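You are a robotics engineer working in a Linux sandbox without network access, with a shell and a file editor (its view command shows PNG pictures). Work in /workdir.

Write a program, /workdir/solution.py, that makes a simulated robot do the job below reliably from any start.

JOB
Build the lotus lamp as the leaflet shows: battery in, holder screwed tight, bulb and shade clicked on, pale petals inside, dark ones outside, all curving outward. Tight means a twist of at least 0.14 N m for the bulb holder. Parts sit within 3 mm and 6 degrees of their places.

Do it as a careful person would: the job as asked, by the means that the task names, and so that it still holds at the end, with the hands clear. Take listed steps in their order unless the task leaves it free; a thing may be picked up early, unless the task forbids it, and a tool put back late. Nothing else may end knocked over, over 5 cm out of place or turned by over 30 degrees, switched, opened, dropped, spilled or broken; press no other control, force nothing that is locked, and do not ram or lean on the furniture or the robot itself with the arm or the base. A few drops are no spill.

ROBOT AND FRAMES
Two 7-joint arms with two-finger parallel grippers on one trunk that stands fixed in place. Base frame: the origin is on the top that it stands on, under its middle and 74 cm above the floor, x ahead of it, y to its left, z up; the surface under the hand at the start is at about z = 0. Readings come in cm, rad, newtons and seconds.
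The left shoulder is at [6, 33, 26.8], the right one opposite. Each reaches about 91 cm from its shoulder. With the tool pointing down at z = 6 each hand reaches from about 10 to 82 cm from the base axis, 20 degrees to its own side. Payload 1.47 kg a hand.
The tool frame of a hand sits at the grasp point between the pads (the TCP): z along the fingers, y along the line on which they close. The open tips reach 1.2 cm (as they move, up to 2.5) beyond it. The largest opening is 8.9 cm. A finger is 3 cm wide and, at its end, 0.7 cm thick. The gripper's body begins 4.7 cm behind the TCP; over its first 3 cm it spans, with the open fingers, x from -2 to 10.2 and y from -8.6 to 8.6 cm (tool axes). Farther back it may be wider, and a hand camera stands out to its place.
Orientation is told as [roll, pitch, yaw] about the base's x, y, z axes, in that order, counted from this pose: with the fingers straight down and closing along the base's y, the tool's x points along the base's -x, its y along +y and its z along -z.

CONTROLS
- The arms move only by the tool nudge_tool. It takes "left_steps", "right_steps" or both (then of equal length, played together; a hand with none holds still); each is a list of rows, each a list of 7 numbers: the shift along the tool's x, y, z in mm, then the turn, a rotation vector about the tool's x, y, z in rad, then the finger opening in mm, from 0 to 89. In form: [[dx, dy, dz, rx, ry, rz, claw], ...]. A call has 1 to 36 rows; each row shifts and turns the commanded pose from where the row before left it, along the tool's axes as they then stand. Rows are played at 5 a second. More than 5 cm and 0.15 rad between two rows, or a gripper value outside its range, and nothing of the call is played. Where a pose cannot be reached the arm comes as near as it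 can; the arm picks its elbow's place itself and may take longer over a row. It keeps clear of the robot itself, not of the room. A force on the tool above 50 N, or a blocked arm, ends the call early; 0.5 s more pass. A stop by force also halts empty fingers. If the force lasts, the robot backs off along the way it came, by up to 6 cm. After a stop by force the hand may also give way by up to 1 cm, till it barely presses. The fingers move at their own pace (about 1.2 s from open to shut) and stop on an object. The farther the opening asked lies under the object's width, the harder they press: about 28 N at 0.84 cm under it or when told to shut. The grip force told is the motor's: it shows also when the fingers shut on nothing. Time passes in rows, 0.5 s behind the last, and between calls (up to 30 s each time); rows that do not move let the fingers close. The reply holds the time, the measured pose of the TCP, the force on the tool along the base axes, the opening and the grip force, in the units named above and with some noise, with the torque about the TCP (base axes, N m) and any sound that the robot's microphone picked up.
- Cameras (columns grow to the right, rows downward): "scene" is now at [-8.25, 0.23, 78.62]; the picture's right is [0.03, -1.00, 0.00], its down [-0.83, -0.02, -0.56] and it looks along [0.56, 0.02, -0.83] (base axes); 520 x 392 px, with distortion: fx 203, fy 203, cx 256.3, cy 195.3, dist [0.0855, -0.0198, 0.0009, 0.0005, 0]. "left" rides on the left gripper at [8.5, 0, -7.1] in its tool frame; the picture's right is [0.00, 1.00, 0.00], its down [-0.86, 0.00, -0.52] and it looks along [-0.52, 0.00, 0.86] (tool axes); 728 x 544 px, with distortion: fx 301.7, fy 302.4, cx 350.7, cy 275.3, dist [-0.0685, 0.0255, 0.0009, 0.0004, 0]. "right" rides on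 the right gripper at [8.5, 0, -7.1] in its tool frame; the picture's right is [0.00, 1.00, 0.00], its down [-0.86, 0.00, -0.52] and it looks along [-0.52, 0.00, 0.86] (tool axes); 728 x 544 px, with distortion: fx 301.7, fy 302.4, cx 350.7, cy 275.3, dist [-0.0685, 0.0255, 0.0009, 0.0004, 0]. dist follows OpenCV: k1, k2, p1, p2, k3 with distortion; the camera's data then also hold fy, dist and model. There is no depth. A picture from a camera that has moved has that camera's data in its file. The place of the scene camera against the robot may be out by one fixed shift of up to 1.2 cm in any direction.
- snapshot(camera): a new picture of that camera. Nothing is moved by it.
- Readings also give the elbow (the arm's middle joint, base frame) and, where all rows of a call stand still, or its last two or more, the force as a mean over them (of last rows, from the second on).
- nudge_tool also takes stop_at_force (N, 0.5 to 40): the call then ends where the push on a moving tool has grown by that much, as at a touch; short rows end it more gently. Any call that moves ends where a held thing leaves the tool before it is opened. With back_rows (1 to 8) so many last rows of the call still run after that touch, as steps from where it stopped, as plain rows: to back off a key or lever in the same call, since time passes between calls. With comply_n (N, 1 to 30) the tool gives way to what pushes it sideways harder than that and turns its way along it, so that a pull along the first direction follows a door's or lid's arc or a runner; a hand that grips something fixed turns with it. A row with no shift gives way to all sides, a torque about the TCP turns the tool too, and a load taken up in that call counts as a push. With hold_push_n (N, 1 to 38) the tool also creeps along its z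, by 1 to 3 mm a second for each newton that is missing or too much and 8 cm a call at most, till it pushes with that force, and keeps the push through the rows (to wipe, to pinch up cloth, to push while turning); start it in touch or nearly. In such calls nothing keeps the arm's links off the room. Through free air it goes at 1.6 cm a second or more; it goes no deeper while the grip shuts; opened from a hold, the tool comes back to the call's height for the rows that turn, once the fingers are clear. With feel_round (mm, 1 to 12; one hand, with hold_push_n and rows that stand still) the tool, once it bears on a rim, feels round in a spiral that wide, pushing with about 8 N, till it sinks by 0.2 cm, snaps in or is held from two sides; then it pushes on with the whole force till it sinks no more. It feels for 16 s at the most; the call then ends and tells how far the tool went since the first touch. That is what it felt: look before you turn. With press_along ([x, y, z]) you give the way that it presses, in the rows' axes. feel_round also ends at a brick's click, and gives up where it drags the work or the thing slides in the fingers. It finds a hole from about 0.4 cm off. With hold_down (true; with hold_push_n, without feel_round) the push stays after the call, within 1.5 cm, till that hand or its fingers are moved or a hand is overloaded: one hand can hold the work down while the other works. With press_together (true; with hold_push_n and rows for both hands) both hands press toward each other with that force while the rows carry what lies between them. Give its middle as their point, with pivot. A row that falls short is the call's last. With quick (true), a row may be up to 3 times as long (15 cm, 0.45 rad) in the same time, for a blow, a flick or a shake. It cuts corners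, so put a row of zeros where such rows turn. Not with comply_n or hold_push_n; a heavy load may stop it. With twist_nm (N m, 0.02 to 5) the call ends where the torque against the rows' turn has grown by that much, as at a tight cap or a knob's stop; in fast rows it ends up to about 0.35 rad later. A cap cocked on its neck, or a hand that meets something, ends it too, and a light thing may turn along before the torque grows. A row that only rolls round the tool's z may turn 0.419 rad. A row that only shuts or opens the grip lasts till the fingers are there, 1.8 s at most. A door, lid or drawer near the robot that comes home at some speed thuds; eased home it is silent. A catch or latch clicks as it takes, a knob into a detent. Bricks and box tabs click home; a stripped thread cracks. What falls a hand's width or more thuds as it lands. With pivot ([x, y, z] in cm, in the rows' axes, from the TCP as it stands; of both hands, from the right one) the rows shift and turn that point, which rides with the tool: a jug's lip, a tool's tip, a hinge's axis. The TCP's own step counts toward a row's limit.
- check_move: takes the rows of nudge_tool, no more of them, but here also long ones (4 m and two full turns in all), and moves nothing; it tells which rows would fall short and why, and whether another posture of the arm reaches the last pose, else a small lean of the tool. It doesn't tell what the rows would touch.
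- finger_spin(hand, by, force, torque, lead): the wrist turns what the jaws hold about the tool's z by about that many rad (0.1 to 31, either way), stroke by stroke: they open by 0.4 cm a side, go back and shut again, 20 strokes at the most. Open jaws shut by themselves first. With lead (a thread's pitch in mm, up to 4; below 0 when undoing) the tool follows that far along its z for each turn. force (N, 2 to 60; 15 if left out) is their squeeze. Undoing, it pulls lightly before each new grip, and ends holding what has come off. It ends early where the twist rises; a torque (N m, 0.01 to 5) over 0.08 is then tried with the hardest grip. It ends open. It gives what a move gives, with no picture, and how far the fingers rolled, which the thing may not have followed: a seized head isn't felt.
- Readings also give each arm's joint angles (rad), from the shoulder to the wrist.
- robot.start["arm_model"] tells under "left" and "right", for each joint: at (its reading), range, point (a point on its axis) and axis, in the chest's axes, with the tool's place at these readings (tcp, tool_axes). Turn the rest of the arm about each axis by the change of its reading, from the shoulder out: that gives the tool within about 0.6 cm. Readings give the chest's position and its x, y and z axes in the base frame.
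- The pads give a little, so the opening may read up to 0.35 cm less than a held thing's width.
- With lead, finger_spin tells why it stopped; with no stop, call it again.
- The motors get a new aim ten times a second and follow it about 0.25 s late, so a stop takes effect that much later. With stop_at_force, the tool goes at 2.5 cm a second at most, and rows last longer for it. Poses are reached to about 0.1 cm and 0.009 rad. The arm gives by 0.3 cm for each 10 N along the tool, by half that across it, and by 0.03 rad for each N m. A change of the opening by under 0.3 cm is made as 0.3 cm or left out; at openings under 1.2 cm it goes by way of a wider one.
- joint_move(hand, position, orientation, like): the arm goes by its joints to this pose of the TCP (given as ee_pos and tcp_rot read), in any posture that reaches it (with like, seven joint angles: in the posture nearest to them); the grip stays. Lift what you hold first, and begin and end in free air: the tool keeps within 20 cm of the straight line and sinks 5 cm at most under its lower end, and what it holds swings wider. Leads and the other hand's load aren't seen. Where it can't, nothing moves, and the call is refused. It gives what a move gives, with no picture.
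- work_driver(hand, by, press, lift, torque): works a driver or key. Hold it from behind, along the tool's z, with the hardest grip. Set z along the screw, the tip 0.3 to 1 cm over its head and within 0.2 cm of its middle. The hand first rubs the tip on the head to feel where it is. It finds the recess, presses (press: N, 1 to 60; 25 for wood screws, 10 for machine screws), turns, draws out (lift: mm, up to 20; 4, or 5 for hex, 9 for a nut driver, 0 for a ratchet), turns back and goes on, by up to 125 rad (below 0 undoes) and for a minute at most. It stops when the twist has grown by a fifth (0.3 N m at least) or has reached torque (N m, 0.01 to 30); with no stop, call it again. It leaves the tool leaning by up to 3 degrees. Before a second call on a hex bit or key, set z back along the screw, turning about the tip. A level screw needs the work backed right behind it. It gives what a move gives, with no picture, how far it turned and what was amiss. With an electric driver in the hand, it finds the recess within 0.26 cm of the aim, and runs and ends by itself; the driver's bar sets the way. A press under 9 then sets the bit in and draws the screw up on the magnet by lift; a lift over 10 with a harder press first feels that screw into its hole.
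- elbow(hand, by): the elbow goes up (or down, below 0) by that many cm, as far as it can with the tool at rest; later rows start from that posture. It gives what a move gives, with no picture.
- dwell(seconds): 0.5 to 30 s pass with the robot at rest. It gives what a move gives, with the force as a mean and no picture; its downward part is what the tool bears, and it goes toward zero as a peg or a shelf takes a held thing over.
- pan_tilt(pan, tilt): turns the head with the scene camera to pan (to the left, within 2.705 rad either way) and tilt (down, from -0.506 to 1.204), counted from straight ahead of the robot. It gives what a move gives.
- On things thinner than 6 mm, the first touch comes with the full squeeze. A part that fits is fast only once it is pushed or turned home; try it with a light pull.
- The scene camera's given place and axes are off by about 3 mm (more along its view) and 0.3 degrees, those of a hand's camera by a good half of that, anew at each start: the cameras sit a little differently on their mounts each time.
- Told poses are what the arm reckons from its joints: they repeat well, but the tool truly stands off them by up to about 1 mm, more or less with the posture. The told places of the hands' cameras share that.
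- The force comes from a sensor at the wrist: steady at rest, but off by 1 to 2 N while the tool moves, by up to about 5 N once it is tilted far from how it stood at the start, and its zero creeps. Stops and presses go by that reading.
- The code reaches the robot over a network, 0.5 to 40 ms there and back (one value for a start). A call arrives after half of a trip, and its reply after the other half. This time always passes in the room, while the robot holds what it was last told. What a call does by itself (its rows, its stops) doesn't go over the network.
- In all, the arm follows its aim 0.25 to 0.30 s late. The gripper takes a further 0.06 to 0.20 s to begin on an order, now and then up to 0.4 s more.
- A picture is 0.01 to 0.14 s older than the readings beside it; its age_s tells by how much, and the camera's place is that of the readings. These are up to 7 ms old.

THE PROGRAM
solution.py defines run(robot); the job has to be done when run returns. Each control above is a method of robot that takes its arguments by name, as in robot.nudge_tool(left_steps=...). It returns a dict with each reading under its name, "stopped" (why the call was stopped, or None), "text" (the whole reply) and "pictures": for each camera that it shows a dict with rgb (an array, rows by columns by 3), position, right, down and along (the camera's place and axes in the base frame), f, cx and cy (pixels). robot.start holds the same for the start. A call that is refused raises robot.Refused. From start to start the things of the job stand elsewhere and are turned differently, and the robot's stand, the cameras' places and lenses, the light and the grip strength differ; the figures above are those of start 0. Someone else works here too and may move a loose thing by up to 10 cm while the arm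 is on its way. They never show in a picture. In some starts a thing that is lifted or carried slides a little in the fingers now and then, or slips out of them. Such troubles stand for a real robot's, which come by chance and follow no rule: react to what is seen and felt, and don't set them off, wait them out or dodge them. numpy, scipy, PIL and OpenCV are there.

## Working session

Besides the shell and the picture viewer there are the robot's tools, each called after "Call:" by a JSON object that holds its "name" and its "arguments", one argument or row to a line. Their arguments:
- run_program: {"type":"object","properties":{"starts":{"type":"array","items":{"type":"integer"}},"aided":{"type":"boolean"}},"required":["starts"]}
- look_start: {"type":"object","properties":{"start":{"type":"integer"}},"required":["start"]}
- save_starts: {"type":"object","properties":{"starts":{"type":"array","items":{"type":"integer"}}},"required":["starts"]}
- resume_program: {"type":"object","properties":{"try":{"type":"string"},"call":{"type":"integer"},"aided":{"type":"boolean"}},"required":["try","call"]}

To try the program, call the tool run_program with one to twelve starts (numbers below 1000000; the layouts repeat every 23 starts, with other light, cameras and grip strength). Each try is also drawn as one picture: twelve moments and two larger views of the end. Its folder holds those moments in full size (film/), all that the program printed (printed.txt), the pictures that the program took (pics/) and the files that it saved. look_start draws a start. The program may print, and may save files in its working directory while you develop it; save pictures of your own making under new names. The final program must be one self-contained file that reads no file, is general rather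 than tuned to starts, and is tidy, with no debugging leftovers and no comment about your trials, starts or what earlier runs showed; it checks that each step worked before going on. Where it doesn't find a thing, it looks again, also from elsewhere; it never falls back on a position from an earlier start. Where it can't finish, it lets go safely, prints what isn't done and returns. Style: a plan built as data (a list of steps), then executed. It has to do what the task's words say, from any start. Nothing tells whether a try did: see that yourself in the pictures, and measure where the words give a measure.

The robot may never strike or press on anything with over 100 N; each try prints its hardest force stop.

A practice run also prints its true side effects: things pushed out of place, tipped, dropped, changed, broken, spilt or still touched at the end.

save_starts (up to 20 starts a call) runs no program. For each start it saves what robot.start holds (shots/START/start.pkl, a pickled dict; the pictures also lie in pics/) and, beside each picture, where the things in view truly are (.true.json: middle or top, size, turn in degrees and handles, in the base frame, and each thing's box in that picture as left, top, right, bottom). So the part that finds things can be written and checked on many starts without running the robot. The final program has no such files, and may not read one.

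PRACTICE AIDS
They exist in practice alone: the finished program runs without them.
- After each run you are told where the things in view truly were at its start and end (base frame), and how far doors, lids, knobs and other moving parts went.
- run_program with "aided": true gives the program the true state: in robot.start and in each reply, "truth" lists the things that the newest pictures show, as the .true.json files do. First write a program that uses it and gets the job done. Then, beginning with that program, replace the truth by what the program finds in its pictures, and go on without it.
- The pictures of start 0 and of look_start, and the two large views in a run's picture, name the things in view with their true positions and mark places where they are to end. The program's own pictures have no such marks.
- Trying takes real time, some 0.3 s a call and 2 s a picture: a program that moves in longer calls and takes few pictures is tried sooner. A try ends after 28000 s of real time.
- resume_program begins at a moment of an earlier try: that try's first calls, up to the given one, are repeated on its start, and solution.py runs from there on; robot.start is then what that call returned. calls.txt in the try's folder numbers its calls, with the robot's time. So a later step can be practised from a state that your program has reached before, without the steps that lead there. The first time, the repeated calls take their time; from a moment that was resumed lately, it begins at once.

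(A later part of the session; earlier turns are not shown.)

```bash
cd /workdir; cat src/00_head.py src/10_arms.py
```

```text
"""Builds the lotus lamp with two arms, from parts that lie scattered over the board.

Lengths are in cm, angles in rad, and a pose is a 4 x 4 matrix in the base frame.
"""
import copy
import functools
import itertools
from dataclasses import dataclass

import cv2
import numpy as np
from scipy import ndimage
from scipy.spatial import cKDTree
from scipy.spatial.distance import cdist
from scipy.spatial.transform import Rotation

cv2.setNumThreads(1)

# ---------------------------------------------------------------------------- geometry

EX, EY, EZ = np.eye(3)
FINGERS_DOWN = np.diag([-1.0, 1.0, -1.0])


class Trouble(Exception):
    """An attempt failed; the step may be tried afresh."""


class Changed(Trouble):
    """Things near a spot are not as they were believed to be."""

    def __init__(self, message, spot):
        super().__init__(message)
        self.spot = spot


class Refusal(Trouble):
    """The robot has refused a call."""


class Awkward(Trouble):
    """A part is held in a way that is of no use."""


class Misfit(Trouble):
    """A part doesn't go into its place."""


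class Missing(Trouble):
    """None of the known parts will do."""


def unit(v):
    v = np.asarray(v, float)
    return v / np.maximum(np.linalg.norm(v, axis=-1, keepdims=True), 1e-9)


def spin(vector):
    return Rotation.from_rotvec(vector).as_matrix()


def unspin(matrix):
    return Rotation.from_matrix(matrix).as_rotvec()


def frame(axes=np.eye(3), origin=(0, 0, 0)):
    pose = np.eye(4)
    pose[:3, :3], pose[:3, 3] = axes, origin
    return pose


def shift(x=0.0, y=0.0, z=0.0):
    return frame(origin=(x, y, z))


def turn(axis, angle):
    return frame(spin(np.asarray(axis, float) * angle))


def inverse(pose):
    return frame(pose[:3, :3].T, -pose[:3, :3].T @ pose[:3, 3])


def carry(pose, points):
    return np.asarray(points) @ pose[:3, :3].T + pose[:3, 3]


def aim(z, x, origin=(0, 0, 0)):
    """The pose with this z axis whose x axis lies nearest to x."""
    z = unit(z)
    y = unit(np.cross(z, x))
    return frame(np.c_[np.cross(y, z), y, z], origin)


def heading(angle):
    return np.array([np.cos(angle), np.sin(angle), 0.0])


def tool_pose(origin, roll=0.0, pitch=0.0, yaw=0.0):
    return frame(Rotation.from_euler('xyz', [roll, pitch, yaw]).as_matrix() @ FINGERS_DOWN, origin)


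def apart(a, b):
    """Distance and angle between two poses."""
    return np.linalg.norm(a[:3, 3] - b[:3, 3]), np.linalg.norm(unspin(a[:3, :3].T @ b[:3, :3]))


def angle_between(a, b):
    return np.arccos(np.clip(unit(a) @ unit(b), -1, 1))


def blend(a, b, share):
    axes = a[:3, :3] @ spin(share * unspin(a[:3, :3].T @ b[:3, :3]))
    return frame(axes, a[:3, 3] + share * (b[:3, 3] - a[:3, 3]))


# ---------------------------------------------------------------------------- arms

FULL_OPEN = 8.9
CAMERA = frame(np.c_[EY, unit([-0.8567, 0, -0.5156]), unit([-0.5156, 0, 0.8567])], (8.5, 0, -7.1))


def tip_reach(width):
    """How far the fingertips stand beyond the TCP at this opening."""
    return np.sqrt(5.5 ** 2 - (width / 2 - 0.9) ** 2) - 3.0


def hand_balls(width):
    """Balls (x, y, z, radius) round the hand and wrist, in the tool frame."""
    tip, half = tip_reach(width), width / 2
    balls = [(0, 0, -7.8, 4.4), (0, 0, -12, 4.8), (0, 0, -18, 5.0), (0, 0, -24, 6.5),
             (8.7, 0, -7.6, 3.2), (5.5, 0, -11, 2.5)]
    for side in (-1, 1):
        balls += [(0, side * (half + 0.5), tip - 1.2, 1.9), (0, side * (half + 1.2), tip - 3.6, 2.0),
                  (0, side * (half + 2.3), tip - 6.0, 1.9), (0, side * 3.6, -6.8, 2.6)]
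    return np.array(balls, float)


class Chain:
    """Kinematics of one arm, for many postures at a time."""

    def __init__(self, model, chest):
        self.at = np.array(model['at'])
        self.low, self.high = np.array(model['range']).T + [[0.1], [-0.1]]
        self.low[0] = 0.1                     # below this the shoulder's housing sweeps the leaflet
        self.low[3] = 0.55                    # short of the stretched elbow
        self.points = carry(chest, model['point'])
        self.axes = unit(model['axis']) @ chest[:3, :3].T
        self.tool = chest @ frame(spin(unspin(np.array(model['tool_axes']).T)), model['tcp'])
        self.cross = np.array([np.cross(np.eye(3), axis) for axis in self.axes])

    def forward(self, q):
        """Tool poses, joint points and joint axes."""
        angle = (q - self.at)[..., None, None]
        turns = np.eye(3) + np.sin(angle) * self.cross + (1 - np.cos(angle)) * (self.cross @ self.cross)
        points, axes = np.empty((2, len(q), 7, 3))
        rot, offset = np.broadcast_to(np.eye(3), (len(q), 3, 3)), 0.0
        for i in range(7):
            points[:, i], axes[:, i] = rot @ self.points[i] + offset, rot @ self.axes[i]
            rot = rot @ turns[:, i]
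            offset = points[:, i] - rot @ self.points[i]
        tools = np.tile(np.eye(4), (len(q), 1, 1))
        tools[:, :3, :3], tools[:, :3, 3] = rot @ self.tool[:3, :3], rot @ self.tool[:3, 3] + offset
        return tools, points, axes

    def solve(self, goals, seeds, rounds=36, settle=True):
        """Postures near the seeds that reach the goals, and which of them do.

        With settle the spare freedom is used to keep off the joints' ends.
        """
        q, weight = np.array(seeds, float), np.ones(np.shape(seeds))
        lowest = weight * (self.low + 0.4)
        lowest[:, 0] = np.clip(q[:, 0], self.low[0] + 0.1, lowest[:, 0])
        for k in range(rounds + 1):
            tools, points, axes = self.forward(q)
            error = np.c_[(goals[..., :3, 3] - tools[:, :3, 3]) / 25,
                          unspin(goals[..., :3, :3] @ tools[:, :3, :3].transpose(0, 2, 1))]
            if k == rounds:
                break
            jac = np.concatenate([np.cross(axes, tools[:, None, :3, 3] - points) / 25, axes], 2)
            pull = np.zeros_like(q)
            if settle and k < rounds - 6:
                pull = 0.5 * (np.clip(q, lowest, self.high - 0.4) - q)
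            weighted = jac * weight[..., None]
            rest = error - np.einsum('nij,ni->nj', jac, pull)
            normal = jac.transpose(0, 2, 1) @ weighted + 3e-4 * np.eye(6)
            step = pull + (weighted @ np.linalg.solve(normal, rest[..., None]))[..., 0]
            q += step * np.minimum(1, 0.4 / (np.abs(step).max(1, keepdims=True) + 1e-9))
            if settle:
                q[:, 6] = (q[:, 6] + np.pi) % (2 * np.pi) - np.pi
                held = np.clip(q[:, :6], self.low[:6], self.high[:6])
                weight[:, :6] = np.where(held == q[:, :6], 1.0, 0.03)
                q[:, :6] = held
        inside = ((q > self.low - 0.05) & (q < self.high + 0.05)).all(1)
        return q, inside & (np.abs(error).max(1) < 2e-3)

    def strain(self, q):
        """How awkward the postures are."""
        near_end = np.clip(q, self.low + 0.35, self.high - 0.35) - q
        straight_wrist = np.maximum(0, 0.4 - np.abs(q[..., 5]))
        return (20 * (near_end ** 2).sum(-1) + 12 * straight_wrist ** 2 + 0.15 * q[..., 4] ** 2
                + 0.15 * q[..., 2] ** 2 + 0.15 * q[..., 1] ** 2)


class Arm:
    """One arm: its readings, its moves and what it holds."""

    SEEDS = np.array([[q1, 0.2, 0.4 - q1, 1.8, q5, q6, 0.0]
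                      for q1 in (0.5, 1.4) for q5, q6 in ((0, 1.2), (1.3, 1.2), (-1.3, 1.2), (0, -0.6))]
                     + [[0.2, -0.5, -0.6, 2.8, -0.5, 0.7, 0.0], [2.6, -1.5, -1.6, 1.2, -1.0, 1.5, 0.0]])
    SLOWNESS = np.array([1, 1, 1, 1, 0.7, 0.7, 0.4])

    def __init__(self, body, name):
        self.body, self.name = body, name
        self.side = 1 if name == 'left' else -1
        start = body.robot.start
        chest = frame(np.array(start['chest axes']).T, start['chest position'])
        self.chain = Chain(start['arm_model'][name], chest)
        self.offset, self.mount = np.zeros(3), np.eye(4)      # by how much the told tool and camera are off
        self.target = self.pose
        self.opening = min(FULL_OPEN, self.width)
        self.held, self.grasp = None, None                    # the part's pose is given in the tool frame

    def reading(self, key):
        return np.array(self.body.reply[f'{self.name}_{key}'], float)

    pose = property(lambda self: tool_pose(self.reading('ee_pos') + self.offset, *self.reading('tcp_rot')))
    joints = property(lambda self: self.reading('joint angles'))
    width = property(lambda self: float(self.reading('gripper_width')))
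    force = property(lambda self: self.reading('wrist_force'))
    torque = property(lambda self: self.reading('wrist_torque'))
    grip_force = property(lambda self: float(self.reading('gripper_force')))
    holds = property(lambda self: self.width > self.opening + 0.12 and self.grip_force > 2.5)
    other = property(lambda self: self.body.arms['right' if self.name == 'left' else 'left'])

    def balls(self, q, hand=True):
        """Centres and radii of balls round the arm, and round its hand and load, in each posture."""
        tools, points, axes = self.chain.forward(q)
        shoulder, upper, elbow, wrist = (points[:, i] for i in (1, 2, 3, 4))
        back = axes[:, 4] * np.sum(axes[:, 4] * (elbow - wrist), 1, keepdims=True)
        up, inward = unit(upper - shoulder), -self.side * axes[:, 1]
        bulge = [shoulder + 6 * inward + k * up for k in (0, 3, 6, 9, 12, 15)]
        centres = np.stack(bulge + [shoulder + 14 * up, shoulder + 20 * up, elbow]
                           + [wrist + back * s for s in (0.8, 0.55, 0.28, 0)], 1)
        radii = np.array([5.9] * 6 + [6.5, 7.0, 9.0, 7.0, 6.5, 7.5, 8.0])
        local = hand_balls(max(self.width, self.opening))
        if not hand:
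            local = local[2:4]
        elif self.held:
            load = self.held.points[::6]
            local = np.r_[local, np.c_[load, np.full(len(load), 0.5)]]
        placed = local[:, :3] @ tools[:, :3, :3].transpose(0, 2, 1) + tools[:, None, :3, 3]
        return np.concatenate([centres, placed], 1), np.r_[radii, local[:, 3]]

    def room(self, q, hand=True, other=True):
        """The least gap to the room, the things and the other arm, in each posture."""
        centres, radii = self.balls(q, hand)
        gap = (centres - self.body.corner).min(-1)
        gap = np.minimum(gap, self.body.obstacles.query(centres, distance_upper_bound=15)[0])
        if other:
            theirs, their_radii = self.other.balls(self.other.joints[None])
            between = np.linalg.norm(centres[:, :, None] - theirs[0], axis=-1) - their_radii
            gap = np.minimum(gap, between.min(-1))
        return (gap - radii).min(1)

    def may_reach(self, pose):
        """A quick test that rules out the poses that are too far away."""
        return np.linalg.norm(carry(pose, -26 * EZ) - self.chain.points[1]) < 70.5

    def postures(self, goals, other=False):
        """For each goal the postures that reach it with the arm in the clear, and their costs."""
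        seeds = np.r_[self.joints[None], self.SEEDS]
        q = np.tile(seeds, (len(goals), 1))
        wanted = np.repeat(np.array(goals), len(seeds), 0)
        tools, _, axes = self.chain.forward(q)
        along = np.sum(axes[:, 6] * tools[:, :3, 2], 1)
        mix = tools[:, :3, :3].transpose(0, 2, 1) @ wanted[:, :3, :3]
        q[:, 6] += along * np.arctan2(mix[:, 1, 0] - mix[:, 0, 1], mix[:, 0, 0] + mix[:, 1, 1])
        q, reached = self.chain.solve(wanted, q)
        cost = np.full(len(q), np.inf)
        if reached.any():
            room = self.room(q[reached], hand=False, other=other)
            cost[reached] = np.where(room > 1, self.chain.strain(q[reached]) + 0.3 * np.maximum(0, 3 - room), np.inf)
        return q.reshape(len(goals), -1, 7), cost.reshape(len(goals), -1)

    def follow(self, q, poses):
        """The postures in which straight moves through the poses would leave the arm; None if it can't."""
        path, last = [q], self.chain.forward(q[None])[0][0]
        for pose in poses:
            distance, angle = apart(last, pose)
            count = int(max(distance / 3, angle / 0.15)) + 1
            for k in range(count):
                q, reached = self.chain.solve(blend(last, pose, (k + 1) / count), path[-1][None], 3, settle=False)
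                if not reached[0] or np.abs(q[0] - path[-1]).max() > 0.45:
                    return None
                path.append(q[0])
            last = pose

    def clear(self, path):
        """Whether the postures keep a margin, which may shrink to what there is at the two ends."""
        room = self.room(path)
        tools = self.chain.forward(path)[0][:, :3, 3]
        need = np.full(len(path), 2.0)
        for end in (0, -1):
            need = np.minimum(need, room[end] - 0.3 + 0.15 * np.linalg.norm(tools - tools[end], axis=1))
        return (room >= need).all()

    def swing_clear(self, a, b):
        path = np.linspace(a, b, int(np.abs(b - a).max() / 0.07) + 3)
        tools = self.chain.forward(path)[0][:, :3, 3]
        strays = np.linalg.norm(tools - np.linspace(tools[0], tools[-1], len(tools)), axis=1).max()
        return strays < 18 and tools[:, 2].min() > tools[[0, -1], 2].min() - 4.5 and self.clear(path)

    def route(self, goal):
        """Postures to swing through on the way to the goal posture."""
        start = self.joints
        if self.swing_clear(start, goal):
            return [goal]
        mids = np.array([start + share * (goal - start) for share in (0.5, 0.2, 0.8, 0, 1)])
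        tools = self.chain.forward(mids)[0]
        offsets = [(0, 0, 7), (0, 0, 14), (-4, 10, 8), (-6, 22, 12), (6, 8, 10)]
        wanted = np.array([shift(x, self.side * y, z) @ tool for x, y, z in offsets for tool in tools])
        vias, reached = self.chain.solve(wanted, np.tile(mids, (len(offsets), 1)), 14, settle=False)
        rests = [[0.5, -0.3, -0.4, 2.0, 0, 1.4, q7] for q7 in (start[6], goal[6])]
        vias = np.r_[vias[reached], rests]
        vias = vias[self.room(vias) > 2]
        first = [via for via in vias if self.swing_clear(start, via)]
        last = [via for via in vias if self.swing_clear(via, goal)]
        for a, b in sorted(itertools.product(first, last), key=lambda pair: np.abs(pair[0] - pair[1]).sum())[:80]:
            if np.array_equal(a, b):
                return [a, goal]
            if self.swing_clear(a, b):
                return [a, b, goal]
        return None

    def swing(self, q, pose=None):
        """Goes by the joints to this posture; where the robot finds no way, in shorter legs, the shortest of them straight."""
        pose = self.chain.forward(q[None])[0][0] if pose is None else pose
        angles = Rotation.from_matrix(pose[:3, :3] @ FINGERS_DOWN).as_euler('xyz')
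        try:
            stopped = self.body.call('joint_move', hand=self.name, position=(pose[:3, 3] - self.offset).tolist(),
                                     orientation=angles.tolist(), like=q.tolist())['stopped']
        except Refusal:
            distance, angle = apart(self.pose, pose)
            if distance < 6 and angle < 0.5:
                self.slide(pose, must=True, stop_at_force=8)
            else:
                self.swing((self.joints + q) / 2)
                self.swing(q, pose)
            return
        self.target = pose
        if stopped or apart(self.pose, pose)[0] > 1:
            self.target = self.pose
            raise Trouble(f'the {self.name} arm was stopped on its way: {stopped}')

    def way(self, goal, then=()):
        """Postures to swing through to the goal, none if the straight line will do; None if there is no way.

        The last posture also serves the straight moves that are to follow.
        """
        def serves(q):
            path = self.follow(q, then)
            return path is not None and self.room(path, hand=False, other=False).min() > 0.7

        distance, angle = apart(self.pose, goal)
        if distance < 25 and angle < 1.2:
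            path = self.follow(self.joints, [goal])
            if path is not None and self.chain.strain(path[-1]) < 3 and self.clear(path) and serves(path[-1]):
                return []
        (q,), (cost,) = self.postures([goal], other=True)
        cost = cost + 0.4 * np.abs(q - self.joints) @ self.SLOWNESS
        routes = (self.route(q[i]) for i in np.argsort(cost)[:min(5, np.isfinite(cost).sum())] if serves(q[i]))
        return next(filter(None, routes), None)

    def travel(self, path, opening=None):
        """Goes through free air to the first pose of the path, ready for the rest; whether there was a way."""
        route = self.way(path[0], path[1:])
        if route is None:
            return False
        for q in route:
            self.swing(q, path[0] if q is route[-1] else None)
        if not route or opening not in (None, self.opening):
            self.slide(path[0], opening=opening, must=True)
        return True

    def choose(self, paths, extra=0.0, tries=4, opening=None):
        """Travels to the handiest of these paths and returns its number; None if there is no way to any."""
        q, cost = self.postures([path[0] for path in paths])
        cost = (cost + 0.4 * np.abs(q - self.joints) @ self.SLOWNESS).min(1) + extra
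        order = np.argsort(cost)[:min(tries, np.isfinite(cost).sum())]
        return next((i for i in order if self.travel(paths[i], opening)), None)

    def rest(self):
        """Gets out of the other arm's way."""
        if self.side * self.pose[1, 3] < 30 or self.pose[2, 3] < 24:
            self.choose([[tool_pose((40, 38 * self.side, 28), yaw=yaw)] for yaw in np.arange(0.4, 6, 0.8)], tries=8)

    def watch(self, eye, spot, azimuths=np.arange(0, 6.2, np.pi / 4)):
        """Takes a picture of the spot from the eye, clear above the fingers; None if the arm can't get there."""
        paths = [[aim(np.subtract(spot, eye), heading(azimuth), eye) @ turn(EX, -0.2) @ inverse(CAMERA)]
                 for azimuth in azimuths]
        theirs, radii = self.other.balls(self.other.joints[None])
        ours = hand_balls(FULL_OPEN)
        paths = [path for path in paths if (cdist(carry(path[0], ours[:, :3]), theirs[0]) - radii - ours[:, 3:]).min() > 0.5]
        return None if not paths or self.choose(paths, opening=None if self.held else FULL_OPEN) is None else self.look()

    def rows(self, poses, step=4.0, turn_step=0.14):
        rows, last = [], self.target
        for pose in poses:
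            distance, angle = apart(last, pose)
            count = max(1, int(np.ceil(max(distance / step, angle / turn_step))))
            line = [blend(last, pose, k / count) for k in range(count + 1)]
            for a, b in zip(line, line[1:]):
                move = inverse(a) @ b
                rows.append([*(10 * move[:3, 3]).tolist(), *unspin(move[:3, :3]).tolist(), 10 * self.opening])
            last = pose
        return rows

    def play(self, rows, **options):
        """Plays the rows and returns why they were stopped, or None."""
        for first in range(0, len(rows), 36):
            stopped = self.body.call('nudge_tool', **{f'{self.name}_steps': rows[first:first + 36]}, **options)['stopped']
            if stopped:
                self.target = self.pose
                return stopped
        return None

    def slide(self, *poses, step=4.0, turn_step=0.14, opening=None, must=False, **options):
        """Moves the tool along straight lines and returns why it was stopped, or None."""
        if opening is not None:
            self.opening = float(np.clip(opening, 0, FULL_OPEN))
        rows, self.target = self.rows(poses, step, turn_step), poses[-1]
        stopped = self.play(rows, **options)
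        if apart(self.pose, self.target)[0] > 1.2:
            self.target = self.pose
        if must and (stopped or apart(self.pose, poses[-1])[0] > 1.2):
            raise Trouble(f'the {self.name} hand fell short: {stopped}')
        return stopped

    def ease(self, pose, step=1.5):
        """Moves slowly to a pose in free air, where it shows whether the robot has shifted the target under a load."""
        stopped = self.slide(pose, pose, step=step)
        distance, angle = apart(self.pose, pose)
        if distance > 0.18 or angle > 0.018:
            self.target = self.pose
        return stopped

    def feel(self, goal, force, fine=1.5, step=0.2):
        """Moves to the goal, the last stretch slowly, and returns by how much a touch left it short."""
        start, distance = self.target, max(apart(self.target, goal)[0], 1e-6)
        near = blend(goal, start, min(1.0, fine / distance))
        rows = self.rows([near], 0.5) if distance > fine else []
        self.target = near if rows else start
        rows += self.rows([goal], step)
        self.target = goal
        if not self.play(rows, stop_at_force=force):
            return 0.0
        short = (goal - self.pose)[:3, 3] @ (goal - start)[:3, 3] / distance
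        self.target = blend(goal, start, short / distance)
        return short

    def grip(self, opening):
        """Sets the fingers and returns the opening that they reach."""
        self.slide(self.target, opening=opening)
        return self.width

    def bear(self, goal, force, straight=False):
        """Goes down toward the goal until it bears on something with this force, or something clicks.

        The arm gives sideways under a load; with straight each step makes up for that.
        """
        idle, snaps = self.force[2], self.body.snaps
        if self.feel(goal, 4, 4) > 0.9 and self.force[2] - idle < 1.5:
            self.feel(goal, 4, 4)
        start = self.pose
        for _ in range(int((start - goal)[2, 3] / 0.15 + force / 2) + 2):
            if self.force[2] - idle > force or self.body.snaps > snaps or self.pose[2, 3] < goal[2, 3] + 0.12:
                break
            stray = (start - self.pose)[:3, 3] * (0.8, 0.8, 0) * straight
            target = shift(*stray - 0.15 * EZ) @ self.target
            rows, self.target = self.rows([target, target]), target
            self.play(rows)

    def feel_round(self):
        """Presses lightly downward and feels round for a hole."""
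        self.play(self.rows([self.target] * 3), hold_push_n=8, feel_round=4, press_along=(-self.pose[2, :3]).tolist())
        self.target = self.pose

    def roll_room(self):
        """By how much the wrist can still turn the tool about its z axis."""
        tools, _, axes = self.chain.forward(self.joints[None])
        return self.chain.high[6] - self.joints[6] * np.sign(axes[0, 6] @ tools[0, :3, 2])

    def check(self):
        if not self.holds:
            raise Trouble(f'the {self.held.kind.name} has slipped out of the {self.name} hand')

    def make_out(self, views):
        """Finds how the part sits in the hand; whether the views show it."""
        self.check()
        views, play = [view.within(self.pose, 0.04 if view.camera == self.name else 0.12) for view in views], (0.5, 0.15)
        seeds = [self.held] + [fit_in_hand(self.held, [view], play) for view in views if len(views) > 1]
        fit = foremost([fit_in_hand(seed, views, play) for seed in seeds], 0.04)
        if fit.support > 0.3:
            self.held = fit
        return fit.support > 0.3

    def measure(self, views):
        if not self.make_out(views):
            raise Trouble(f'the {self.held.kind.name} in the {self.name} hand is not to be made out')

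    def steady(self, view, least):
        """Whether the hand's own view shows, with at least this support, that the part hasn't slid in the fingers."""
        self.check()
        near, far = (fit_in_hand(self.held, [view.within(self.pose, 0.04)], play) for play in ((0.1, 0.02), (0.4, 0.1)))
        slid = apart(far.pose, self.held.pose)[0] > 0.4 and far.support > near.support + 0.08
        self.held = far if slid else near
        return not slid and max(near.support, far.support) > least

    def look(self):
        """A picture of the hand's camera, without what the two hands hide."""
        view = View(self.body.robot.snapshot(camera=self.name)['pictures'][self.name], self.offset, self.mount)
        for arm in (self, self.other):
            if np.linalg.norm(arm.pose[:3, 3] - view.place) < 30:
                view.add_hand(arm.pose, arm.width, arm is self)
        view.camera = self.name
        view.balance(self.body.wood)
        return view


class Body:
    """The robot: its latest reply, its two arms, and the points and the corner of the room that they keep clear of."""

    def __init__(self, robot):
        self.robot, self.reply, self.snaps = robot, robot.start, 0
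        self.obstacles, self.corner, self.wood = None, None, np.zeros((0, 3))
        self.arms = {name: Arm(self, name) for name in ('left', 'right')}

    def call(self, control, **arguments):
        try:
            self.reply = getattr(self.robot, control)(**arguments)
        except self.robot.Refused as refusal:
            raise Refusal(f'{control} was refused: {refusal}') from refusal
        self.snaps += 'snap' in str(self.reply.get('heard'))
        return self.reply
```

```bash
cd /workdir; cat src/50_bench.py src/35_base.py
```

```text
# ---------------------------------------------------------------------------- what is on the table

class Bench:
    """What is known of the table: the lamp's base, the loose parts and the parts that are fitted."""

    def __init__(self, body):
        self.body, self.arms = body, list(body.arms.values())
        self.board, self.base, self.loose, self.fitted = None, None, [], []
        self.surveyed, self.fresh = False, False      # fresh: nothing was touched since the last stock was taken

    def arm_for(self, spot):
        return self.body.arms['left' if spot[1] > 0 else 'right']

    def floor(self, points):
        """The height of the board or the table under the points."""
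        return floor_height(carry(inverse(self.board), points))

    def from_lamp(self, thing):
        return np.linalg.norm((thing.middle - self.base[:3, 3])[:2])

    def fixtures(self):
        return np.r_[carry(self.board, FIXTURES), carry(self.base, BASE_POINTS)]

    def solids(self, without=None):
        """Points on all that stands or lies on the table."""
        things = [thing.points for thing in self.loose + self.fitted if thing is not without]
        return np.concatenate([self.fixtures()] + things)

    def update(self):
        """Tells the arms what to keep clear of."""
        blanket = lattice((28, 66, 20), (-48, 48, 49), (3.5, 0, 1))
        if not self.surveyed:
            blanket[np.abs(blanket[:, 1] - self.board[1, 3]) > 17, 2] = 13
        self.body.obstacles = cKDTree(np.r_[self.solids(), blanket])
        self.body.corner = carry(self.board, ROOM_CORNER)
        self.body.wood = carry(self.board, BOARD)

    def keep_high(self):
        """Keeps the arms high up and their elbows in, while nothing is known of the room."""
        self.body.obstacles = cKDTree(lattice((10, 66, 29), (-48, 48, 49), (16, 0, 1)))
        self.body.corner = np.array([-16, -54, 1.0])

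    def locate(self):
        """Finds the lamp's base and, by looking at it, how each hand camera sits and how it renders colours."""
        pictures = self.body.robot.start['pictures']
        base = find_base([View(pictures[arm.name]) for arm in self.arms])
        for y in (8, -8, 22, -22):
            if base is None:
                self.keep_high()
                arm = self.arm_for((0, y))
                view = arm.watch((45, y, 40), (45, y, 0))
                base = view and find_base([view])
        if base is None:
            raise Trouble("the lamp's base is not to be seen")
        self.board = self.base = base
        self.update()
        bases, top = [], carry(self.base, SOCKET_TOP * EZ)
        for arm in self.arms:
            arm.other.rest()
            views = [arm.watch(top + 20 * EZ - 5 * heading(angle), top, [angle + np.pi / 2])
                     for angle in arm.side * np.array([1.6, np.pi, -1.6])]
            base, arm.mount = calibrate(self.base, [view for view in views if view])
            bases.append(base)
        self.board = self.base = blend(*bases, 0.5)
        for arm, base in zip(self.arms, bases):
            arm.offset = (self.base - base)[:3, 3]
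            arm.target = shift(*arm.offset) @ arm.target

    def follow_base(self, view):
        """Corrects the place of the lamp's base, which slides when it is pushed; whether the view bears it out."""
        def moved(base):
            return [Thing(thing.kind, base @ inverse(self.base) @ thing.pose) for thing in self.fitted]

        def fit(base):
            clear = view.behind(moved(base))
            return fit_base(base, [clear], 0.2) if len(RIMS.edges(clear, RIMS, base)[0]) > 30 else (base, 0.0)

        base, support = fit(self.base)
        found = find_base([view], np.arctan2(self.base[1, 0], self.base[0, 0])) if support < 0.6 else None
        if found is not None:
            far, clearer = fit(found)
            base, support = (far, clearer) if clearer > max(support + 0.1, 0.52) else (base, support)
        if support > 0.45:
            for thing, there in zip(self.fitted, moved(base)):
                thing.pose = there.pose
            self.base = base
            self.update()
        return support > 0.45

    def look_for_base(self):
        """Has an empty hand look at the lamp's base, from one side after another, until it is made out."""
        arm = next(arm for arm in self.arms[::-1] if not arm.held)
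        top = carry(self.base, SOCKET_TOP * EZ)
        arm.other.rest()
        for x, y, z in ((0, 0, 26), (10, 12, 19), (-6, 15, 19)):
            view = arm.watch(top + (x, y * arm.side, z), top)
            if view and self.follow_base(view):
                return

    def take_stock(self, views, centre, span, margin):
        """Notes the loose parts that the views show within the span about the centre.

        Those that were known near the rim of that field, or outside of it, are kept.
        """
        def inside(thing):
            return (np.abs(thing.middle[:2] - centre) < np.subtract(span, margin)).all()

        def merged(found):
            return found + [thing for thing in self.loose if not inside(thing) and not any(alike(thing, other) for other in found)]

        def lacking(found):
            there = merged(found) + self.fitted + [arm.held for arm in self.arms if arm.held]
            return [kind for kind in KINDS if sum(thing.kind is kind for thing in there) < kind.count]

        self.loose = merged(detect([view for view in views if view], self.board, (centre - span, centre + span), lacking,
                                   self.fitted, [thing for thing in self.loose if inside(thing)]))
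        self.fresh = self.surveyed = True
        self.update()

    def survey(self, height=30, aside=0):
        """Looks over the whole board and its surroundings, from above."""
        views = []
        for arm in self.arms[::-1]:
            arm.other.rest()
            rows = ((-7, (9, 25, 39)), (3, (33, 17, 0)), (13, (9, 25, 39)))
            for x, y in [(x, y + aside) for x, columns in rows for y in columns if y or arm.side < 0]:
                eye, spot = carry(self.board, [(x, arm.side * y, height), (1.3 * x - 1, arm.side * y, 0)])
                views.append(arm.watch(eye, spot, (-2.2, -np.pi / 2, -0.9)))
        self.take_stock(views, self.board[:2, 3] + (-1, 0), np.array([26, 55 + aside]), 0)

    def search(self, spot):
        """Looks afresh at the surroundings of the spot."""
        arm = self.arm_for(spot)
        arm = arm.other if arm.held else arm
        arm.other.rest()
        middle = np.r_[np.clip(spot[:2] - self.board[:2, 3], (-8, -42), (12, 42)) + self.board[:2, 3], 0]
        views = [arm.watch(middle + (x, y, 31), (spot[0] + x / 2, spot[1] + y / 2, 0))
                 for x, y in ((-5, -7), (5, -7), (5, 7), (-5, 7))]
        self.take_stock(views, spot[:2], np.array([19, 19]), 8)

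    def release(self, arm):
        """Opens the hand a little and returns the part, which is then loose."""
        thing = Thing(arm.held.kind, arm.pose @ arm.held.pose)
        self.loose.append(thing)
        self.fresh, arm.held = False, None
        arm.grip(arm.width + 1.2)
        self.update()
        return thing

    def before(self, view, thing):
        """The view without the tall parts that stand before the thing."""
        top, distance = thing.points[:, 2].max(), np.linalg.norm(thing.middle - view.place)
        return view.behind([other for other in self.loose + self.fitted if other is not thing
                            and other.points[:, 2].max() > top + 1
                            and np.linalg.norm(other.points - view.place, axis=1).min() < distance - 1])

    def surprising(self, view, spot):
        """Whether the view shows a petal near the spot that isn't known to be there."""
        ground = spot + lattice((-7, 7, 29), (-7, 7, 29), (0, 0, 1))
        local = carry(inverse(self.board), ground)
        pixels = view.project(ground)
        purple = (view.colours(pixels)[:, 0] > 0.35) & (sample(view.behind(self.loose + self.fitted).free, pixels) > 0)
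        purple &= (np.abs(local[:, 1]) < 51) & ((local[:, 0] > -16) | (np.abs(local[:, 1]) > 27))
        return ndimage.binary_erosion(purple.reshape(29, 29), np.ones((3, 3))).sum() > 3
# ---------------------------------------------------------------------------- the lamp's base

SOCKET_TOP, CUP_TOP, BOARD_TOP = 4.68, 5.18, 0.88
SOCKETS = {PALE: [turn(EZ, (k - 2) * np.pi / 4) @ shift(0, 4.62, SOCKET_TOP) for k in range(8)],
           DARK: [turn(EZ, (k - 1.5) * np.pi / 4) @ shift(0, 7.45, SOCKET_TOP) for k in range(8)]}
STANDS = [shift(x, side * y, 2.8) @ turn(EZ, np.pi / 2)
          for side in (-1, 1) for x in (-8.2, 0, 8.2) for y in (20, 28, 36) if x >= 0 or y < 36]


class Rims:
    """The bright rims of the sockets, in the frame of the lamp's base: origin under its middle, x as the robot's."""

    def __init__(self):
        spots, outward = [], []
        for (width, depth), sink, sign in (((2.3, 1.48), 0.1, 1), ((1.64, 0.84), 0.25, -1)):
            for side in (-1, 1):
                spots += [(s * width / 2, side * depth / 2, -sink) for s in (-0.7, -0.25, 0.25, 0.7)]
                spots += [(side * width / 2, s * depth / 2, -sink) for s in (-0.4, 0.4)]
                outward += [sign * side * EY] * 4 + [sign * side * EX] * 2
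        sockets = SOCKETS[PALE] + SOCKETS[DARK]
        self.spots = np.concatenate([carry(socket, spots) for socket in sockets])
        self.outward = np.concatenate([outward @ socket[:3, :3].T for socket in sockets])
        self.middle = SOCKET_TOP * EZ

    def edges(self, view, _, pose):
        pixels, ahead, out = view.project(carry(pose, [self.spots, self.spots + 0.1 * np.cross(self.outward, EZ),
                                                       self.spots + 0.05 * self.outward]))
        normals = unit(ahead - pixels) @ [[0, 1], [-1, 0]]
        normals *= np.sign(np.sum(normals * (out - pixels), 1, keepdims=True))
        keep = (sample(view.free, pixels) > 0) & (view.colours(pixels)[:, 0] < 0.2)
        return self.spots[keep], pixels[keep], normals[keep], None


RIMS = Rims()


def lattice(*ranges):
    return np.stack(np.meshgrid(*[np.linspace(*span) for span in ranges], indexing='ij'), -1).reshape(-1, len(ranges))


def base_points():
    """Points on the lamp's base and its sockets."""
    disc = lattice((-9.3, 9.3, 32), (-9.3, 9.3, 32), (2.55, 2.55, 1))
    disc = [disc[np.hypot(disc[:, 0], disc[:, 1]) < 9], [9.25 * heading(a) + 2.45 * EZ for a in np.arange(0, 6.28, 0.05)]]
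    sockets = [carry(pose, lattice((-1.15, 1.15, 5), (-0.74, 0.74, 3), (-1, 0, 2))) for pose in sum(SOCKETS.values(), [])]
    return np.concatenate(disc + sockets + [[1.9 * heading(a) + CUP_TOP * EZ for a in np.arange(0, 6.28, 0.3)]])


def fixture_points():
    """Points on the stands, the leaflet and the window sill, in the board's frame: the one that the base has at first."""
    stands = [carry(pose, lattice((-1.38, 1.38, 6), (-1.02, 1.02, 5), (0, 0, 1))) for pose in STANDS]
    ring = [1.2 * heading(a) + (14.4, 21.5, 1.8) for a in np.arange(0, 6.28, 0.3)]
    leaflet = [lattice((-15.2 - 0.577 * z, 0, 1), (-21, 21, 57 if z < 8 else 29), (z, 0, 1))
               for z in np.r_[0:8:0.7, 8.7:27:1.5]]
    sill = lattice((1, 45, 23), (-58, -52.5, 3), (21, 31, 5))
    return np.concatenate(stands + [ring, sill] + leaflet)


def floor_height(points):
    """The height of the board or the table under points in the board's frame; beyond the table there is room below it."""
    x, y, _ = points.T
    return np.select([x > 22.2, (x > -15.8) & (x < 19.7) & (np.abs(y) < 41.3)], [-2, BOARD_TOP], 0.0)


BASE_POINTS, FIXTURES = base_points(), fixture_points()
BOARD = np.array([spot for spot in lattice((-14, 19, 23), (-40, 40, 54), (BOARD_TOP, 0, 1)) if np.hypot(*spot[:2]) > 12])
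ROOM_CORNER = np.array([-62.5, -59.3, 1.0])


def find_base(views, yaw=0.0):
    """The pose of the lamp's base, found by the pattern of its sockets; None if the views don't show it.

    The pattern repeats with each eighth of a turn; the pose given is the one that is turned nearest to the yaw.
    """
    ground = lattice((20, 72, 157), (-40, 40, 241), (SOCKET_TOP, 0, 1)).reshape(157, 241, 3)
    found = []
    for view in views:
        pixels = view.project(ground)
        colours = view.colours(pixels)
        gleam = likeness(colours, 'brass') * np.clip(colours[..., 2] - 3.3, 0, 1.5) * sample(view.free, pixels)
        matches = []
        for angle in yaw + np.radians(np.arange(-21, 23, 3)):
            pattern = np.zeros((61, 61), np.float32)
            pattern[tuple(np.round(3 * carry(turn(EZ, angle), RIMS.spots)[:, :2] + 30).astype(int).T)] = 1
            _, score, _, (column, row) = cv2.minMaxLoc(
                cv2.matchTemplate(gleam, cv2.GaussianBlur(pattern, (0, 0), 0.7), cv2.TM_CCOEFF))
            matches.append((score, shift(*ground[row + 30, column + 30, :2]) @ turn(EZ, angle)))
        found += [fit_base(pose, [view], 1.0) for _, pose in sorted(matches, key=lambda match: -match[0])[:3]]
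    pose, support = max(found, key=lambda fit: fit[1], default=(None, 0))
    return pose if support > 0.3 else None


def fit_base(pose, views, play):
    return refine(RIMS, pose, views, (4, 3, 2, 1.5), (play, play, 0.001, 0.001, 0.001, play / 15), RIMS.edges)


def calibrate(base, views):
    """The pose of the base and how the camera sits on its mount, from one camera's views of the base."""
    def unpack(values):
        mount = twist(values[4:])
        for view in views:
            view.pose = view.told @ mount
        return base @ frame(spin(values[3] * EZ), values[:3]), mount

    def misfit(values):
        pose = unpack(values)[0]
        errors = [clarity * np.sum((view.project(carry(pose, spots)) - found) * normals, 1)
                  for view, spots, found, normals, clarity in edges]
        return np.concatenate(errors)

    spread = np.array([2, 2, 0.03, 0.1] + [0.18] * 3 + [0.003] * 3)
    values = np.zeros(len(spread))
    for reach in (6, 4, 3, 2, 1.5):
        pose, edges = unpack(values)[0], []
        for view in views:
            spots, pixels, normals, _ = RIMS.edges(view, RIMS, pose)
            if len(spots):
                offset, clarity = find_edges(view, pixels, normals, None, reach)
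                edges.append((view, spots, pixels + offset[:, None] * normals, normals, clarity))
        for _ in range(3):
            error = misfit(values)
            slope = np.array([misfit(values + 0.01 * step) - error for step in np.diag(spread)]) * 100
            weight = 0.1 / (1 + (2 * error / reach) ** 2) ** 2
            values -= spread * np.linalg.solve((slope * weight) @ slope.T + np.eye(len(spread)),
                                               slope @ (weight * error) + values / spread)
    return unpack(values)
```

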